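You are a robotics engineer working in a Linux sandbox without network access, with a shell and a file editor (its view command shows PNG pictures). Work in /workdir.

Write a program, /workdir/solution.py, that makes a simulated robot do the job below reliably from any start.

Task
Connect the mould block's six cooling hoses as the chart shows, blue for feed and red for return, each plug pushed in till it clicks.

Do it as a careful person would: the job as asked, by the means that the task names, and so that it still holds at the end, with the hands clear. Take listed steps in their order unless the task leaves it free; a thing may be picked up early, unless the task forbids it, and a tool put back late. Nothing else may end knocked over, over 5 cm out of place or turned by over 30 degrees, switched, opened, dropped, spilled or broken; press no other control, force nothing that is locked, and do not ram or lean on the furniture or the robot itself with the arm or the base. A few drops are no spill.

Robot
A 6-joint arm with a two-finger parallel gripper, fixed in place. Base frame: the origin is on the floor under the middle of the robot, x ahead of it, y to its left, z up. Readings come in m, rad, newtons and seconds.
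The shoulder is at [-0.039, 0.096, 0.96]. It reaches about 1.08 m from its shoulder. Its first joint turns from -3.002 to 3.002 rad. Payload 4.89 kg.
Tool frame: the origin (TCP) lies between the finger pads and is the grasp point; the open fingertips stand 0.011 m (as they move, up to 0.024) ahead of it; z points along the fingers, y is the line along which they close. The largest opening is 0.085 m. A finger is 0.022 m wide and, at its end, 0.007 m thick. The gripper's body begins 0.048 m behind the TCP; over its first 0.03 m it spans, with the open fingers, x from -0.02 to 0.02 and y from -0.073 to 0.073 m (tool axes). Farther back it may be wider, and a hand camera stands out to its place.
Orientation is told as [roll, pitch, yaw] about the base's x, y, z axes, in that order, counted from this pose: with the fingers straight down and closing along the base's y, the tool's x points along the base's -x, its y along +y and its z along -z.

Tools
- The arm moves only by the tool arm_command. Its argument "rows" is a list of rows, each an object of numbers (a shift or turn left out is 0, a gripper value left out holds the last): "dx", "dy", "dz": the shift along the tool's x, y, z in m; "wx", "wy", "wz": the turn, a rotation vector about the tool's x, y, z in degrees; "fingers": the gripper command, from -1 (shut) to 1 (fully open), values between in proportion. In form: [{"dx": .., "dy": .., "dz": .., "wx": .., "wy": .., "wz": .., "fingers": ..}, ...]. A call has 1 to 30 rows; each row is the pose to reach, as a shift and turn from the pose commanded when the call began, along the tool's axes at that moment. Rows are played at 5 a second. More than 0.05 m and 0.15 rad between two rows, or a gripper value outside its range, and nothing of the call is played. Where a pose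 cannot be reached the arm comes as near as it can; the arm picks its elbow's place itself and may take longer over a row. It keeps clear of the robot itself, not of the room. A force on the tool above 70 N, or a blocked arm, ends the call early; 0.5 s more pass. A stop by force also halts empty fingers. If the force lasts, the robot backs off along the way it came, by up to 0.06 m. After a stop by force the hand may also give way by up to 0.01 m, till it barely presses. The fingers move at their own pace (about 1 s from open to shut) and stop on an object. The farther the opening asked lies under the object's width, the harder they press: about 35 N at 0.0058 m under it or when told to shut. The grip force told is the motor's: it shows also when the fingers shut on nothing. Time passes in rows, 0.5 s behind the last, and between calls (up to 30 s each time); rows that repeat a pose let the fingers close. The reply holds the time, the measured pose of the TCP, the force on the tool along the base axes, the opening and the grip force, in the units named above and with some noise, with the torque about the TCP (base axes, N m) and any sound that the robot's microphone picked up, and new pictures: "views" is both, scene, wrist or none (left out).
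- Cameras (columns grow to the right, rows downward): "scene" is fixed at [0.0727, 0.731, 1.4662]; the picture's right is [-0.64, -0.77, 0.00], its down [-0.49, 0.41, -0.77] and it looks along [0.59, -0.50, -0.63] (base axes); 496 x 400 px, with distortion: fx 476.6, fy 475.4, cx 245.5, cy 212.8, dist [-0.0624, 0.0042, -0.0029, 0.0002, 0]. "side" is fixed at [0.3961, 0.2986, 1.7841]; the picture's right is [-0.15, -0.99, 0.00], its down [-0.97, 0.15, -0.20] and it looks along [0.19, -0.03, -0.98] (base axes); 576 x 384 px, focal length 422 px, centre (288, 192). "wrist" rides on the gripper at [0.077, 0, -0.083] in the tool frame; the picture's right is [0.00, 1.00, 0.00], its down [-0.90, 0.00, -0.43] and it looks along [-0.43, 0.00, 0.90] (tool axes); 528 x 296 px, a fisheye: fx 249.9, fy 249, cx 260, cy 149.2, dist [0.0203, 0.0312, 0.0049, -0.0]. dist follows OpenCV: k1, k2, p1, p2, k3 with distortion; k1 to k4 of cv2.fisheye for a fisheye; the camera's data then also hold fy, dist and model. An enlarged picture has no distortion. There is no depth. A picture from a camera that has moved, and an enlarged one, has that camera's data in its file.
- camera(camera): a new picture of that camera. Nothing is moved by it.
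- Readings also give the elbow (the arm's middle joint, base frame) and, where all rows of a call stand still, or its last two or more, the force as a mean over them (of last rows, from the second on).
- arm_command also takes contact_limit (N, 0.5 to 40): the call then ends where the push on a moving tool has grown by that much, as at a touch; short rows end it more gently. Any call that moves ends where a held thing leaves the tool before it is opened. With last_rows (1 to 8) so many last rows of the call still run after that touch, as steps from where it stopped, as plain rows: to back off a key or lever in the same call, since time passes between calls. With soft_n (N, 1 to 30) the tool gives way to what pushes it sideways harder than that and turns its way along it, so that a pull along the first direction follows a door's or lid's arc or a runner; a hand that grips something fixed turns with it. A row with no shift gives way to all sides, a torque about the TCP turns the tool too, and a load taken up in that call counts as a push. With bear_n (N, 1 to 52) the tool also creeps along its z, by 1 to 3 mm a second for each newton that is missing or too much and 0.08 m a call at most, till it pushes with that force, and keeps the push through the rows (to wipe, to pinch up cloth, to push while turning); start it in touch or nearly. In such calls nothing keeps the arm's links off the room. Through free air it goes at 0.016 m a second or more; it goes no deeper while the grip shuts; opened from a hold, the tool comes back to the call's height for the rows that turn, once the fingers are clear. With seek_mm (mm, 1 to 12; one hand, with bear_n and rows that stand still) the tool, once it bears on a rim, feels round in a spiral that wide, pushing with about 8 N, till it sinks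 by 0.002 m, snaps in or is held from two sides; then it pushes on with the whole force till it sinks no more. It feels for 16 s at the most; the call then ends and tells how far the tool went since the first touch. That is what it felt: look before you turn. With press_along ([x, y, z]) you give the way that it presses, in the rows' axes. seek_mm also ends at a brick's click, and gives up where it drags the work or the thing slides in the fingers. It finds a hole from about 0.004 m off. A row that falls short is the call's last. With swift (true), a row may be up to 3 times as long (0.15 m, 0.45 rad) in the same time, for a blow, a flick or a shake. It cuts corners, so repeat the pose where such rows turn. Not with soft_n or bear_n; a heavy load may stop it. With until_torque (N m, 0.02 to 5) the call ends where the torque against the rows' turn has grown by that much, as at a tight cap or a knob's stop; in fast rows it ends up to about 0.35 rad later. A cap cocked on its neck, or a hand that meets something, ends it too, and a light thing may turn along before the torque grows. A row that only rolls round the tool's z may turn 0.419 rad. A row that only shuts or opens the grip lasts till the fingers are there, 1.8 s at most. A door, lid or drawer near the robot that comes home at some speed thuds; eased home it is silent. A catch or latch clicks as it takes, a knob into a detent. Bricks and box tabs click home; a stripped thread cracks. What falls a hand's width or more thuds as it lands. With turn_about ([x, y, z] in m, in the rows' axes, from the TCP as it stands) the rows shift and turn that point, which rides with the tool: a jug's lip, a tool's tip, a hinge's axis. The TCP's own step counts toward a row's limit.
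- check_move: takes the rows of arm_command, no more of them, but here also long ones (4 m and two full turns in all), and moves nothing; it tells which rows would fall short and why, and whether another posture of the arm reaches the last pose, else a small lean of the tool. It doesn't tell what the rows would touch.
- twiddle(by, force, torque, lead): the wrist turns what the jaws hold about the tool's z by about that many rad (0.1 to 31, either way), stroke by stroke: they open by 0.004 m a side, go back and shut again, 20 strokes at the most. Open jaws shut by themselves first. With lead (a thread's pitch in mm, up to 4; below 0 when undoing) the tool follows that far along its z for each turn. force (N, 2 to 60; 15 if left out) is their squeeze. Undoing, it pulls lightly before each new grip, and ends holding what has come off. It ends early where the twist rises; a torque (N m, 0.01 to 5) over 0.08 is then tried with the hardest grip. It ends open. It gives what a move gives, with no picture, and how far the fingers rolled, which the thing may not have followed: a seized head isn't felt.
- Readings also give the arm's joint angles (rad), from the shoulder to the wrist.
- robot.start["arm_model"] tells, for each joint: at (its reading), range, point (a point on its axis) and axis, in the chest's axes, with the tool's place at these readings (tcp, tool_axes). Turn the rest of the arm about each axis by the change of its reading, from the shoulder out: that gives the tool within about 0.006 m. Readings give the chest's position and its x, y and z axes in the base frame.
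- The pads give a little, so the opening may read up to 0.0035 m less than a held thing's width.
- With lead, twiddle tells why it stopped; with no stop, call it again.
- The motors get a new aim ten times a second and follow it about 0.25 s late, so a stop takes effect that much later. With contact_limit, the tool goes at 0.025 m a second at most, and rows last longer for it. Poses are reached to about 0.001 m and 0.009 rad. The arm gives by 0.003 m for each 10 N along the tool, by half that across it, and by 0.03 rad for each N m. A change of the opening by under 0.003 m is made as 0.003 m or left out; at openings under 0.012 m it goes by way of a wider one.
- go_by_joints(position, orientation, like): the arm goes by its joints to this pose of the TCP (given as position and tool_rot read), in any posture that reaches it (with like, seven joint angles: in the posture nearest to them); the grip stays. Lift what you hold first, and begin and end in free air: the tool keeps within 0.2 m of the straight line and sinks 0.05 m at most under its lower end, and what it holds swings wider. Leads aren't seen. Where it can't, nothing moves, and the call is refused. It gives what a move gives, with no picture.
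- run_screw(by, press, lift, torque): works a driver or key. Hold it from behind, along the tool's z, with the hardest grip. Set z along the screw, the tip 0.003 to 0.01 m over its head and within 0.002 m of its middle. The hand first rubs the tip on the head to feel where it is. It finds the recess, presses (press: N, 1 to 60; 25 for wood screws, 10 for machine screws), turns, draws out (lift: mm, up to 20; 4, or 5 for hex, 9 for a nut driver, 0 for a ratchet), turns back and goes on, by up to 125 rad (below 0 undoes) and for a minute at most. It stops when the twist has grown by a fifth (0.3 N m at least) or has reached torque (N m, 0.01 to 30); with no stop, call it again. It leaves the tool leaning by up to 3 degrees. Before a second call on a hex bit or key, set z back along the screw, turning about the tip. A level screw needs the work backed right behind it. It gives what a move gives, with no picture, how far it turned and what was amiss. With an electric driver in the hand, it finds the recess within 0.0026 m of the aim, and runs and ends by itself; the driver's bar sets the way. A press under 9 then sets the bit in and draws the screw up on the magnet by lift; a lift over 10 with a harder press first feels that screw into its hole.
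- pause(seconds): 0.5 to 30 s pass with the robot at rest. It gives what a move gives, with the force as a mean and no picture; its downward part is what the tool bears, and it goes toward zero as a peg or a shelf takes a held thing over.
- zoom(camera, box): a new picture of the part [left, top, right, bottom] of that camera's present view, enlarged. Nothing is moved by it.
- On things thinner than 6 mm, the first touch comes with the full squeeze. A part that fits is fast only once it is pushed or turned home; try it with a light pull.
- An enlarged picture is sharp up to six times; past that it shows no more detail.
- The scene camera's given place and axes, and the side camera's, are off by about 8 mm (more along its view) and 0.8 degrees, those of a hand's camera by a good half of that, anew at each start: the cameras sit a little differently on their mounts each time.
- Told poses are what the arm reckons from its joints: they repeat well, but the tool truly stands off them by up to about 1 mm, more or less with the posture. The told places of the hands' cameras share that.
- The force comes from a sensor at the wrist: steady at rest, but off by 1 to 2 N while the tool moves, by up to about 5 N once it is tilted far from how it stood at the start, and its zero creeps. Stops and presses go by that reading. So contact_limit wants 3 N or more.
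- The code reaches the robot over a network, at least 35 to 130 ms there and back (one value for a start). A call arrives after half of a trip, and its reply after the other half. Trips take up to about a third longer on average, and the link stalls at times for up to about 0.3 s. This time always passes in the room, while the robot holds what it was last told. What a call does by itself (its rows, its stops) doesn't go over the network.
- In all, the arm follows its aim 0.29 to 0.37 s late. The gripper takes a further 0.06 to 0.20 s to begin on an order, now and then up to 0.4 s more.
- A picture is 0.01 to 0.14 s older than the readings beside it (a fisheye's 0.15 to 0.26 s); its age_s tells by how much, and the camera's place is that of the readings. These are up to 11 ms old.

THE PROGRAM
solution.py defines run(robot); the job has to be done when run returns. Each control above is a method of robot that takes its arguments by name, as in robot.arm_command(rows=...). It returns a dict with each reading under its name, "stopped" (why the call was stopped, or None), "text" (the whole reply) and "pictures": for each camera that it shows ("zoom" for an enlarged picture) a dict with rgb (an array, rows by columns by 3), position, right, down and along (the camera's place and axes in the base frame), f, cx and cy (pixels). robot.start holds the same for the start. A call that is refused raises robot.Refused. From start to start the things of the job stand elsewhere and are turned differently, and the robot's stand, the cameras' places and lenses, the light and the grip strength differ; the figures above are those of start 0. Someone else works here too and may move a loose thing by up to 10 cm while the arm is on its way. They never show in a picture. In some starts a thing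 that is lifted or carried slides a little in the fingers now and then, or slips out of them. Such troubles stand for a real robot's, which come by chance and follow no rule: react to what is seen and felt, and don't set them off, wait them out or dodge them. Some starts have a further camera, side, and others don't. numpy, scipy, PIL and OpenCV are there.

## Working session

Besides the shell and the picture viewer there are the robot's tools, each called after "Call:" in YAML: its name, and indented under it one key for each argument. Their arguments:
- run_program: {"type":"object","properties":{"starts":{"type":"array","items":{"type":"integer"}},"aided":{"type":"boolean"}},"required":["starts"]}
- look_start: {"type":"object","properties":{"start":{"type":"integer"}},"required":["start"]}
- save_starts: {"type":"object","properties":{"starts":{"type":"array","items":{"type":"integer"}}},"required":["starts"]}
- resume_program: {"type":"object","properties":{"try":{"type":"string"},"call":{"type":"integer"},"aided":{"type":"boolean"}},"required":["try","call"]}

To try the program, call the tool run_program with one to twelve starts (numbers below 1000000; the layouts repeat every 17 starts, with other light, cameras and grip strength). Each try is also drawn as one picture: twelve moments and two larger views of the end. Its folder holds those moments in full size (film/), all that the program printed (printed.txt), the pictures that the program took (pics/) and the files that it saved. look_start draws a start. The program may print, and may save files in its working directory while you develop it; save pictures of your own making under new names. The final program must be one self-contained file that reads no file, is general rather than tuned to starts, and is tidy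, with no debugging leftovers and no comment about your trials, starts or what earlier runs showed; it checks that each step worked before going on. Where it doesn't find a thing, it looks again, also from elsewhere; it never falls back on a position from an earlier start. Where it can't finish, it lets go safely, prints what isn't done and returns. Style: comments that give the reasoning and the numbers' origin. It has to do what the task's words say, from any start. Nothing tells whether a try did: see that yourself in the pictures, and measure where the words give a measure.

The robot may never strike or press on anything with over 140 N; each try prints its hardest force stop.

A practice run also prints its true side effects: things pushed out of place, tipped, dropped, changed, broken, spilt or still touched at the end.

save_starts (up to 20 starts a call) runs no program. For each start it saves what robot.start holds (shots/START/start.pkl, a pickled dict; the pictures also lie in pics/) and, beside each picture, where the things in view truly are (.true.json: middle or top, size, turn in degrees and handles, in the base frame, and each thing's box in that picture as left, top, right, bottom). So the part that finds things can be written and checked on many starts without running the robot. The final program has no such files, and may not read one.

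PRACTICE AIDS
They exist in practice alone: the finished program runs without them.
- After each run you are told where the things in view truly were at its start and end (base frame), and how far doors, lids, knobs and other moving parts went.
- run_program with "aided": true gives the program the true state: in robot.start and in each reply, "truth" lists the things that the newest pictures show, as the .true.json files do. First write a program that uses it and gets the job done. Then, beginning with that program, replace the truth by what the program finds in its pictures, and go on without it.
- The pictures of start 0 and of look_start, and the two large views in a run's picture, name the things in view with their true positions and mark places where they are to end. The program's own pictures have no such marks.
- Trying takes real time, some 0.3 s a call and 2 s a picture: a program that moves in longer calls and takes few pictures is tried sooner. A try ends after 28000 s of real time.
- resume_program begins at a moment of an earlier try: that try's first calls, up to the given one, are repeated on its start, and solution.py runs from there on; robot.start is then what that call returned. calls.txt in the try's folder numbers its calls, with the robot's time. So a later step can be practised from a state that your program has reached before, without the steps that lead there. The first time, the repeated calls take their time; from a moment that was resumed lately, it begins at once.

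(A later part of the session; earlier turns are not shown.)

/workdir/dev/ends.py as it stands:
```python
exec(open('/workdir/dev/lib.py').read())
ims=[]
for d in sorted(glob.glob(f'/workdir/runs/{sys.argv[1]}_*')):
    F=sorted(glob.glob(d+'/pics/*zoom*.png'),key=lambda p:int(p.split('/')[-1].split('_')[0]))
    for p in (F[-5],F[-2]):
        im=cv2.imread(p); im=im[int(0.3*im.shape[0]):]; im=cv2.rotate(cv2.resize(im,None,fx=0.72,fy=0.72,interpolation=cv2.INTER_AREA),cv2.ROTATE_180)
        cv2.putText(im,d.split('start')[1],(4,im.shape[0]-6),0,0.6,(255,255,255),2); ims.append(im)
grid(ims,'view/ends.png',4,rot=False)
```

View /workdir/view/ends.png

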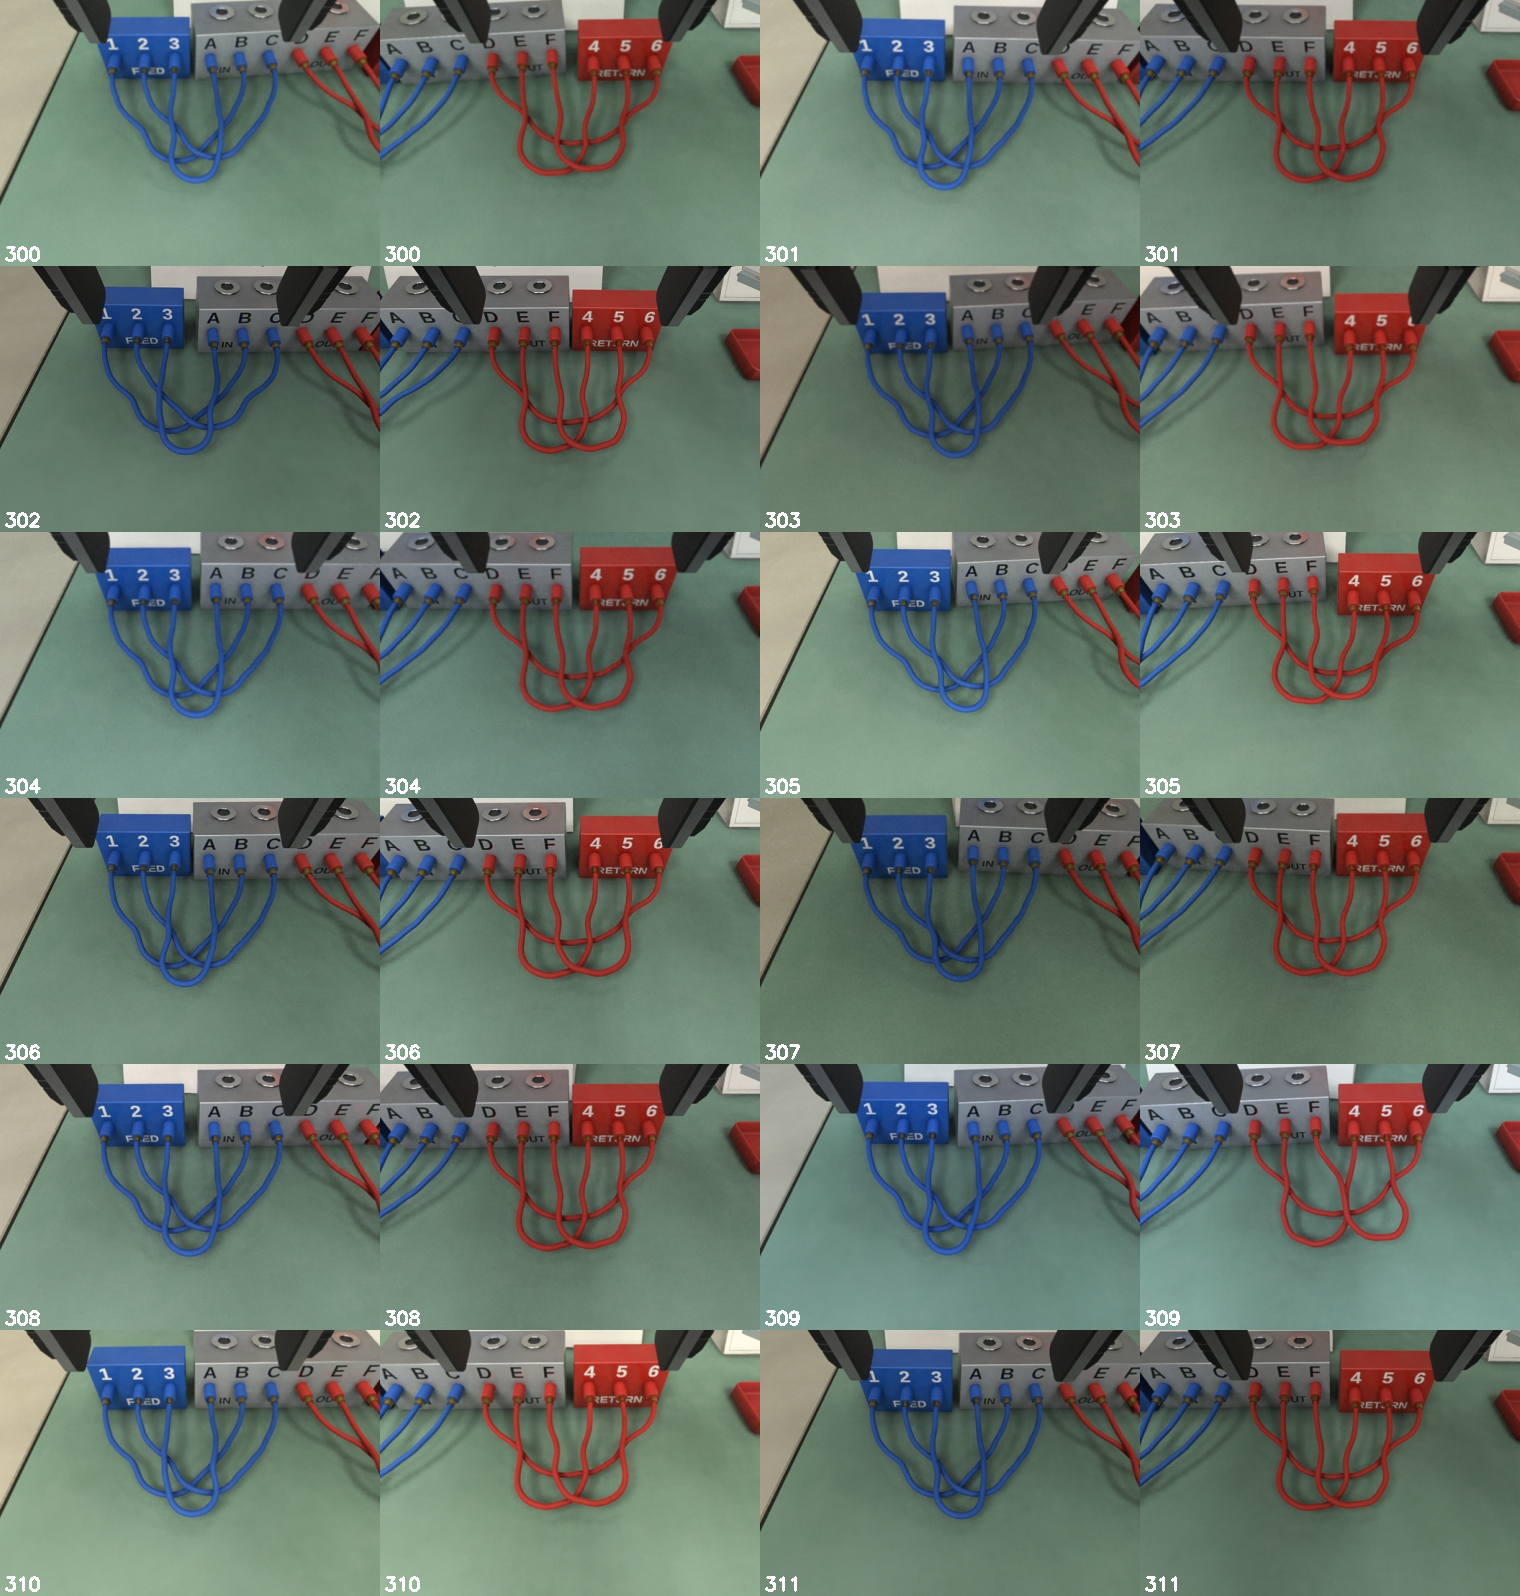

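View /workdir/view/g.png

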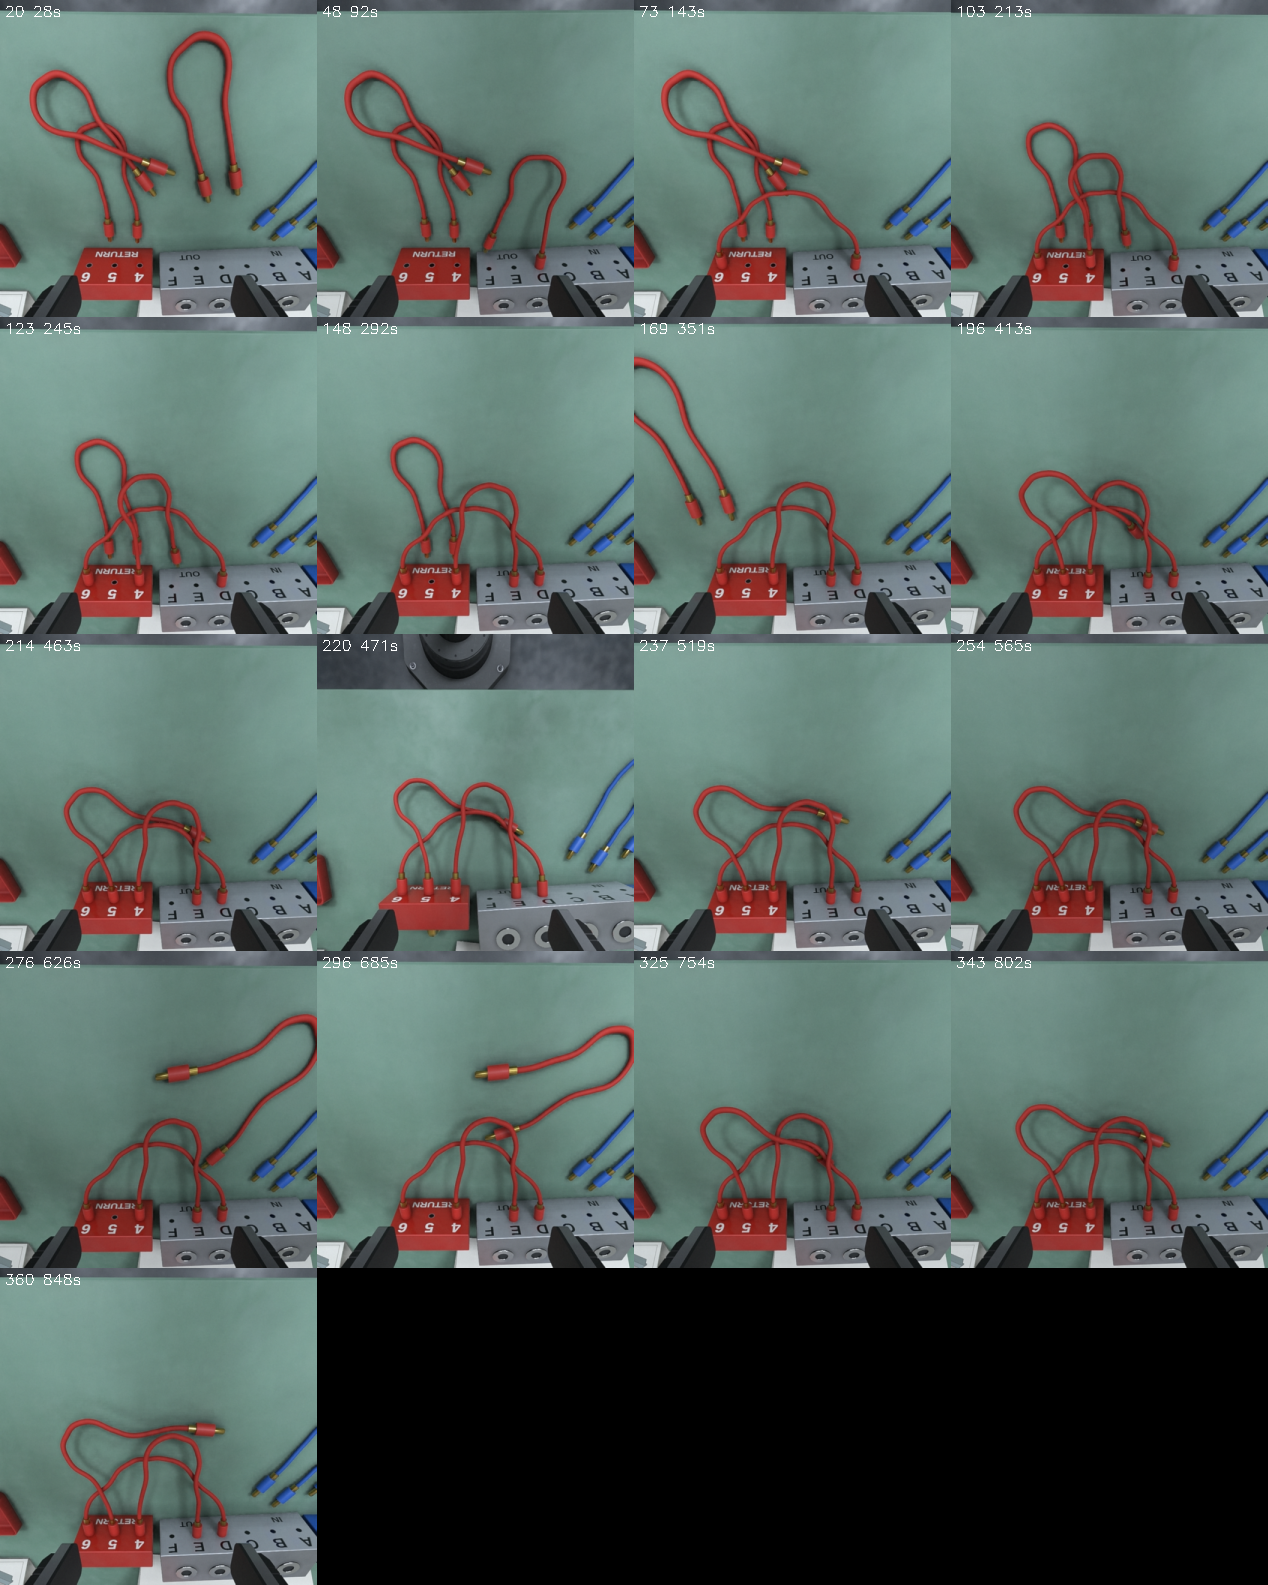

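Call:
run_program:
  starts: [312,313,314,315,316]

```text
start 312: the program ran to its end; ended at 916 s after 403 calls; force stops 0; side effects: none; picture: runs/035_start312/film.png
truly, at the start (base frame, m): blue hose middle [0.532, 0.628, 0.745]; blue hose plug middle [0.638, 0.624, 0.748], turned 74.0 degrees; blue hose plug middle [0.625, 0.575, 0.748], turned 74.0 degrees; blue hose middle [0.567, 0.462, 0.745]; blue hose plug middle [0.652, 0.525, 0.748], turned 113.0 degrees; blue hose plug middle [0.673, 0.476, 0.748], turned 111.0 degrees; blue hose middle [0.6, 0.398, 0.747]; blue hose plug middle [0.706, 0.402, 0.749], turned 79.0 degrees; blue hose plug middle [0.699, 0.36, 0.748], turned 83.0 degrees; red hose middle [0.543, 0.334, 0.745]; red hose plug middle [0.649, 0.33, 0.748], turned 74.0 degrees; red hose plug middle [0.635, 0.281, 0.748], turned 74.0 degrees; red hose middle [0.593, 0.176, 0.753]; red hose plug middle [0.69, 0.213, 0.749], turned 97.0 degrees; red hose plug middle [0.698, 0.182, 0.748], turned 105.0 degrees; red hose middle [0.529, 0.131, 0.747]
truly, at the end (base frame, m): blue hose middle [0.655, 0.518, 0.774]; blue hose plug middle [0.747, 0.614, 0.788], turned 92.0 degrees; blue hose plug middle [0.747, 0.425, 0.788], turned 93.0 degrees; blue hose middle [0.641, 0.496, 0.782]; blue hose plug middle [0.747, 0.525, 0.788], turned 90.0 degrees; blue hose plug middle [0.743, 0.469, 0.788], turned 95.0 degrees; blue hose middle [0.656, 0.471, 0.777]; blue hose plug middle [0.747, 0.569, 0.788], turned 92.0 degrees; blue hose plug middle [0.751, 0.381, 0.788], turned 93.0 degrees; red hose middle [0.668, 0.214, 0.775]; red hose plug middle [0.756, 0.334, 0.788], turned 98.0 degrees; red hose plug middle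 [0.747, 0.096, 0.788], turned 88.0 degrees; red hose middle [0.654, 0.195, 0.781]; red hose plug middle [0.764, 0.245, 0.788], turned 96.0 degrees; red hose plug middle [0.747, 0.14, 0.788], turned 90.0 degrees; red hose middle [0.652, 0.239, 0.778]
All six hoses are connected as the chart shows.

start 313: the program ran to its end; ended at 1006 s after 436 calls; force stops 0; side effects: none; picture: runs/035_start313/film.png
truly, at the start (base frame, m): blue hose middle [0.608, 0.624, 0.745]; blue hose plug middle [0.714, 0.627, 0.748], turned 78.0 degrees; blue hose plug middle [0.704, 0.578, 0.748], turned 78.0 degrees; blue hose middle [0.657, 0.464, 0.745]; blue hose plug middle [0.746, 0.521, 0.748], turned 108.0 degrees; blue hose plug middle [0.763, 0.474, 0.748], turned 109.0 degrees; blue hose middle [0.673, 0.466, 0.752]; blue hose plug middle [0.736, 0.384, 0.749], turned 26.0 degrees; blue hose plug middle [0.717, 0.371, 0.749], turned 37.0 degrees; red hose middle [0.619, 0.274, 0.745]; red hose plug middle [0.71, 0.329, 0.748], turned 107.0 degrees; red hose plug middle [0.725, 0.281, 0.748], turned 108.0 degrees; red hose middle [0.653, 0.188, 0.745]; red hose plug middle [0.752, 0.228, 0.748], turned 98.0 degrees; red hose plug middle [0.759, 0.178, 0.748], turned 99.0 degrees; red hose middle [0.591, 0.102, 0.745]
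truly, at the end (base frame, m): blue hose middle [0.704, 0.519, 0.776]; blue hose plug middle [0.797, 0.614, 0.788], turned 91.0 degrees; blue hose plug middle [0.797, 0.423, 0.788], turned 88.0 degrees; blue hose middle [0.693, 0.501, 0.785]; blue hose plug middle [0.797, 0.525, 0.788], turned 90.0 degrees; blue hose plug middle [0.797, 0.468, 0.788], turned 89.0 degrees; blue hose middle [0.704, 0.475, 0.782]; blue hose plug middle [0.797, 0.378, 0.788], turned -92.0 degrees; blue hose plug middle [0.797, 0.57, 0.788], turned -89.0 degrees; red hose middle [0.695, 0.19, 0.786]; red hose plug middle [0.797, 0.14, 0.788], turned -90.0 degrees; red hose plug middle [0.797, 0.242, 0.788], turned -89.0 degrees; red hose middle [0.713, 0.213, 0.776]; red hose plug middle [0.797, 0.331, 0.788], turned 93.0 degrees; red hose plug middle [0.797, 0.096, 0.788], turned 88.0 degrees; red hose middle [0.695, 0.237, 0.78]
All six hoses are connected as the chart shows.

start 314: the program ran to its end; ended at 950 s after 416 calls; force stops 0; side effects: none; picture: runs/035_start314/film.png
truly, at the start (base frame, m): blue hose middle [0.634, 0.472, 0.754]; blue hose plug middle [0.734, 0.461, 0.749], turned -90.0 degrees; blue hose plug middle [0.719, 0.417, 0.749], turned -132.0 degrees; blue hose middle [0.681, 0.42, 0.745]; blue hose plug middle [0.783, 0.391, 0.748], turned 60.0 degrees; blue hose plug middle [0.759, 0.347, 0.748], turned 61.0 degrees; blue hose middle [0.634, 0.234, 0.745]; blue hose plug middle [0.73, 0.28, 0.748], turned 102.0 degrees; blue hose plug middle [0.74, 0.231, 0.748], turned 102.0 degrees; red hose middle [0.644, 0.142, 0.745]; red hose plug middle [0.742, 0.18, 0.748], turned 98.0 degrees; red hose plug middle [0.749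, 0.132, 0.748], turned 98.0 degrees; red hose middle [0.709, 0.07, 0.745]; red hose plug middle [0.815, 0.067, 0.748], turned 75.0 degrees; red hose plug middle [0.802, 0.019, 0.748], turned 75.0 degrees; red hose middle [0.574, -0.041, 0.745]
truly, at the end (base frame, m): blue hose middle [0.765, 0.365, 0.776]; blue hose plug middle [0.847, 0.464, 0.788], turned -87.0 degrees; blue hose plug middle [0.847, 0.273, 0.788], turned -92.0 degrees; blue hose middle [0.743, 0.349, 0.79]; blue hose plug middle [0.847, 0.375, 0.788], turned 90.0 degrees; blue hose plug middle [0.847, 0.318, 0.788], turned 90.0 degrees; blue hose middle [0.754, 0.329, 0.775]; blue hose plug middle [0.847, 0.419, 0.788], turned 92.0 degrees; blue hose plug middle [0.847, 0.228, 0.788], turned 87.0 degrees; red hose middle [0.745, 0.086, 0.778]; red hose plug middle [0.847, 0.137, 0.788], turned 91.0 degrees; red hose plug middle [0.847, 0.035, 0.788], turned 89.0 degrees; red hose middle [0.763, 0.064, 0.775]; red hose plug middle [0.847, 0.181, 0.788], turned 93.0 degrees; red hose plug middle [0.847, -0.054, 0.788], turned 87.0 degrees; red hose middle [0.745, 0.041, 0.781]
All six hoses are connected as the chart shows.

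start 315: the program ran to its end; ended at 794 s after 377 calls; force stops 0; side effects: none; picture: runs/035_start315/film.png
truly, at the start (base frame, m): blue hose middle [0.526, 0.442, 0.745]; blue hose plug middle [0.633, 0.442, 0.748], turned 76.0 degrees; blue hose plug middle [0.621, 0.393, 0.748], turned 77.0 degrees; blue hose middle [0.482, 0.252, 0.745]; blue hose plug middle [0.588, 0.26, 0.748], turned 81.0 degrees; blue hose plug middle [0.58, 0.21, 0.748], turned 81.0 degrees; blue hose middle [0.576, 0.189, 0.748]; blue hose plug middle [0.676, 0.22, 0.749], turned 93.0 degrees; blue hose plug middle [0.681, 0.17, 0.749], turned 95.0 degrees; red hose middle [0.528, 0.116, 0.745]; red hose plug middle [0.633, 0.133, 0.748], turned 85.0 degrees; red hose plug middle [0.629, 0.083, 0.748], turned 85.0 degrees; red hose middle [0.574, -0.047, 0.745]; red hose plug middle [0.656, 0.022, 0.748], turned 117.0 degrees; red hose plug middle [0.678, -0.023, 0.748], turned 117.0 degrees; red hose middle [0.611, -0.151, 0.745]
truly, at the end (base frame, m): blue hose middle [0.654, 0.32, 0.776]; blue hose plug middle [0.747, 0.415, 0.788], turned 91.0 degrees; blue hose plug middle [0.747, 0.223, 0.788], turned 88.0 degrees; blue hose middle [0.643, 0.298, 0.783]; blue hose plug middle [0.747, 0.325, 0.788], turned 90.0 degrees; blue hose plug middle [0.747, 0.268, 0.787], turned 90.0 degrees; blue hose middle [0.653, 0.274, 0.781]; blue hose plug middle [0.747, 0.37, 0.788], turned 92.0 degrees; blue hose plug middle [0.747, 0.178, 0.788], turned 88.0 degrees; red hose middle [0.645, -0.009, 0.781]; red hose plug middle [0.747, 0.042, 0.788], turned 91.0 degrees; red hose plug middle [0.747, -0.06, 0.788], turned 90.0 degrees; red hose middle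 [0.663, 0.014, 0.775]; red hose plug middle [0.747, 0.132, 0.788], turned 93.0 degrees; red hose plug middle [0.746, -0.104, 0.788], turned 87.0 degrees; red hose middle [0.645, 0.036, 0.778]
All six hoses are connected as the chart shows.

start 316: the program ran to its end; ended at 753 s after 359 calls; force stops 0; side effects: none; picture: runs/035_start316/film.png
truly, at the start (base frame, m): blue hose middle [0.642, 0.486, 0.745]; blue hose plug middle [0.747, 0.502, 0.748], turned 86.0 degrees; blue hose plug middle [0.743, 0.453, 0.748], turned 86.0 degrees; blue hose middle [0.589, 0.327, 0.745]; blue hose plug middle [0.69, 0.361, 0.748], turned 95.0 degrees; blue hose plug middle [0.695, 0.311, 0.748], turned 95.0 degrees; blue hose middle [0.693, 0.341, 0.752]; blue hose plug middle [0.794, 0.329, 0.748], turned 75.0 degrees; blue hose plug middle [0.781, 0.28, 0.748], turned 76.0 degrees; red hose middle [0.701, 0.146, 0.745]; red hose plug middle [0.799, 0.186, 0.748], turned 99.0 degrees; red hose plug middle [0.807, 0.136, 0.748], turned 99.0 degrees; red hose middle [0.602, 0.056, 0.745]; red hose plug middle [0.702, 0.091, 0.748], turned 96.0 degrees; red hose plug middle [0.707, 0.041, 0.748], turned 96.0 degrees; red hose middle [0.705, -0.124, 0.745]
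truly, at the end (base frame, m): blue hose middle [0.743, 0.349, 0.785]; blue hose plug middle [0.847, 0.375, 0.788], turned 90.0 degrees; blue hose plug middle [0.847, 0.318, 0.788], turned 90.0 degrees; blue hose middle [0.754, 0.324, 0.779]; blue hose plug middle [0.847, 0.42, 0.788], turned 92.0 degrees; blue hose plug middle [0.847, 0.229, 0.788], turned 88.0 degrees; blue hose middle [0.753, 0.372, 0.777]; blue hose plug middle [0.846, 0.464, 0.788], turned 93.0 degrees; blue hose plug middle [0.847, 0.273, 0.788], turned 88.0 degrees; red hose middle [0.763, 0.063, 0.775]; red hose plug middle [0.847, 0.182, 0.788], turned 93.0 degrees; red hose plug middle [0.847, -0.054, 0.788], turned 88.0 degrees; red hose middle [0.745, 0.087, 0.778]; red hose plug middle [0.847, 0.137, 0.788], turned 91.0 degrees; red hose plug middle [0.847, 0.036, 0.788], turned 89.0 degrees; red hose middle [0.745, 0.041, 0.781]
All six hoses are connected as the chart shows.
```

```bash
cd /workdir && md5sum solution.py dev/final_c.py && grep -nEi "open\(|pickle|truth|note\(|keep\(|trial|earlier run|debug|start [0-9]|TODO" solution.py; sed -n 1,48p solution.py; python3 dev/ends.py 035
```

```text
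0b0e8b64ca0fb77205eae9a8042dcf74  solution.py
0b0e8b64ca0fb77205eae9a8042dcf74  dev/final_c.py
86:    """Maximise score (rows of parameters to values) by drawing round the best trials so far."""
90:        trials = np.vstack([mean, random.multivariate_normal(mean, shape, count, method="eigh")])
91:        best = trials[np.argsort(-score(trials))[:count // 8]]
"""Connect the mould block's six cooling hoses as the chart shows.

Everything is found with the hand camera. A survey finds the twelve sockets and calibrates that camera on them, and
the chart is read by matching its signs to the sockets' labels. After that the work is a loop: look down on the
hoses, fit every plug and trace its hose, take the one step that this calls for (plug in a first end, plug in a
second end, push a plug home, free a plug that can't be reached), and look again. So a plug that was moved, slipped
or didn't go home is simply found as it is, and the job ends only when a look shows every hose right.

Lengths are in metres, angles in radians, forces in newtons, and places in the base frame.
"""
import functools
import itertools
import math
from collections import Counter, namedtuple

import cv2
import numpy as np
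from scipy import ndimage
from scipy.optimize import least_squares, linear_sum_assignment
from scipy.spatial import cKDTree
from scipy.spatial.distance import cdist
from scipy.spatial.transform import Rotation

# Sizes of the parts (m), measured by triangulation with the hand camera.
PITCH = 0.045                    # between neighbouring sockets of one part
SOCKET_HEIGHT = 0.048            # socket axis over the bench
BORE = 0.009                     # the dark mouth of a socket
PART_HEIGHT = 0.090              # block and manifolds alike
PARTS = {                        # sockets from left to right, colour, half width, depth
    "feed": ("123", "blue", 0.068, 0.045),
    "block": ("ABCDEF", "grey", 0.135, 0.090),
    "return": ("456", "red", 0.068, 0.045),
}
ROW_SPAN = 0.43                  # from the middle of one manifold to that of the other
BENCH_GUESS = 0.74               # an ordinary bench; only the first looks are aimed by it

# A plug, along its axis from the middle of its coloured sleeve (+ toward the brass nose).
SLEEVE_R, SLEEVE_HALF = 0.0084, 0.013
NOSE_R, NOSE_TIP, TIP_R = 0.004, 0.029, 0.0023
FERRULE_R, FERRULE_END = 0.0051, -0.023
HOSE_R, HOSE_LENGTH = 0.0035, 0.332

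UP = np.array([0.0, 0.0, 1.0])

Link = namedtuple("Link", "colour left right")   # one hose of the chart and its two sockets


class Failed(Exception):
```

View /workdir/view/ends.png

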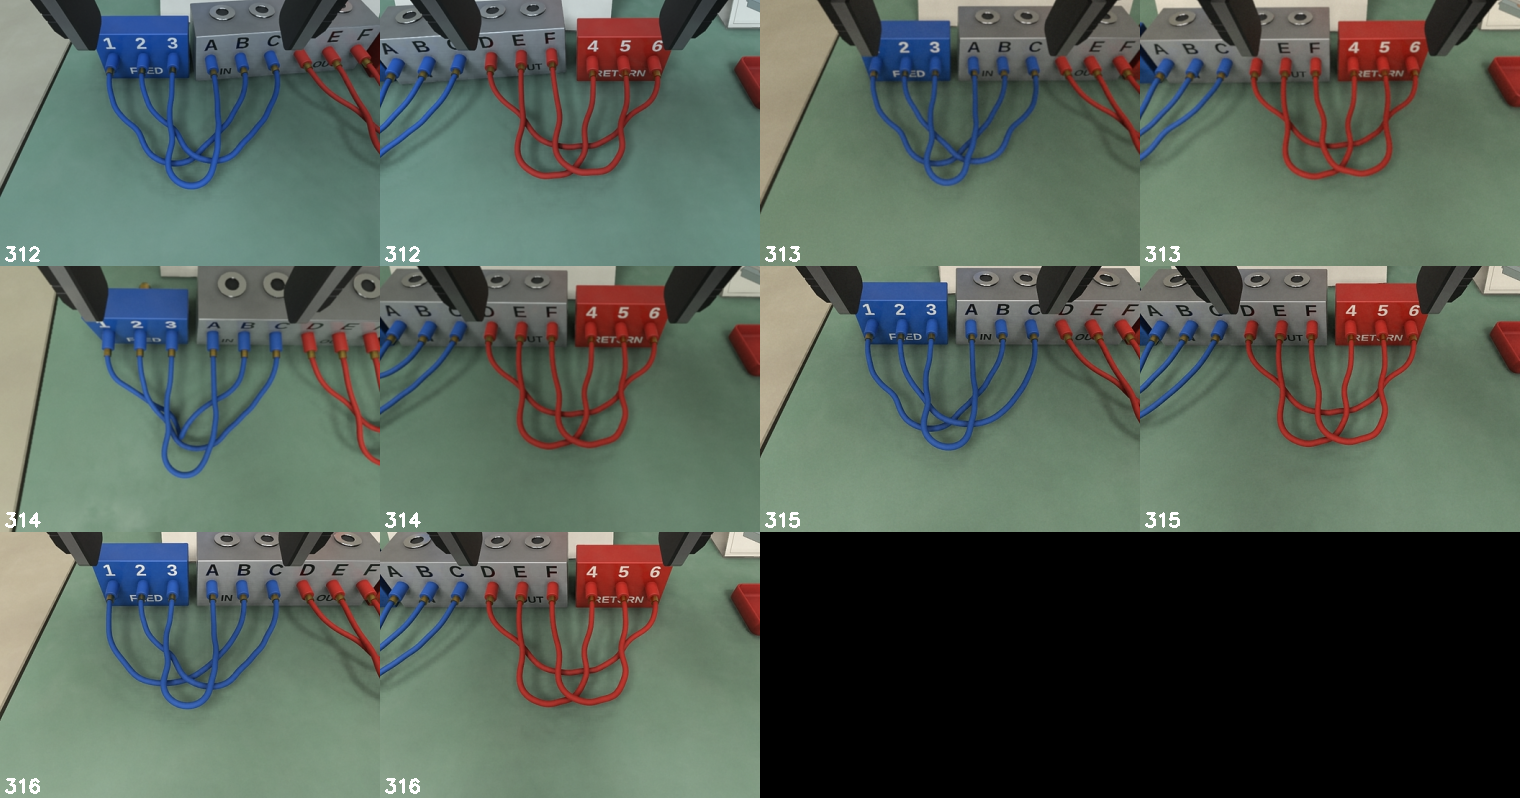

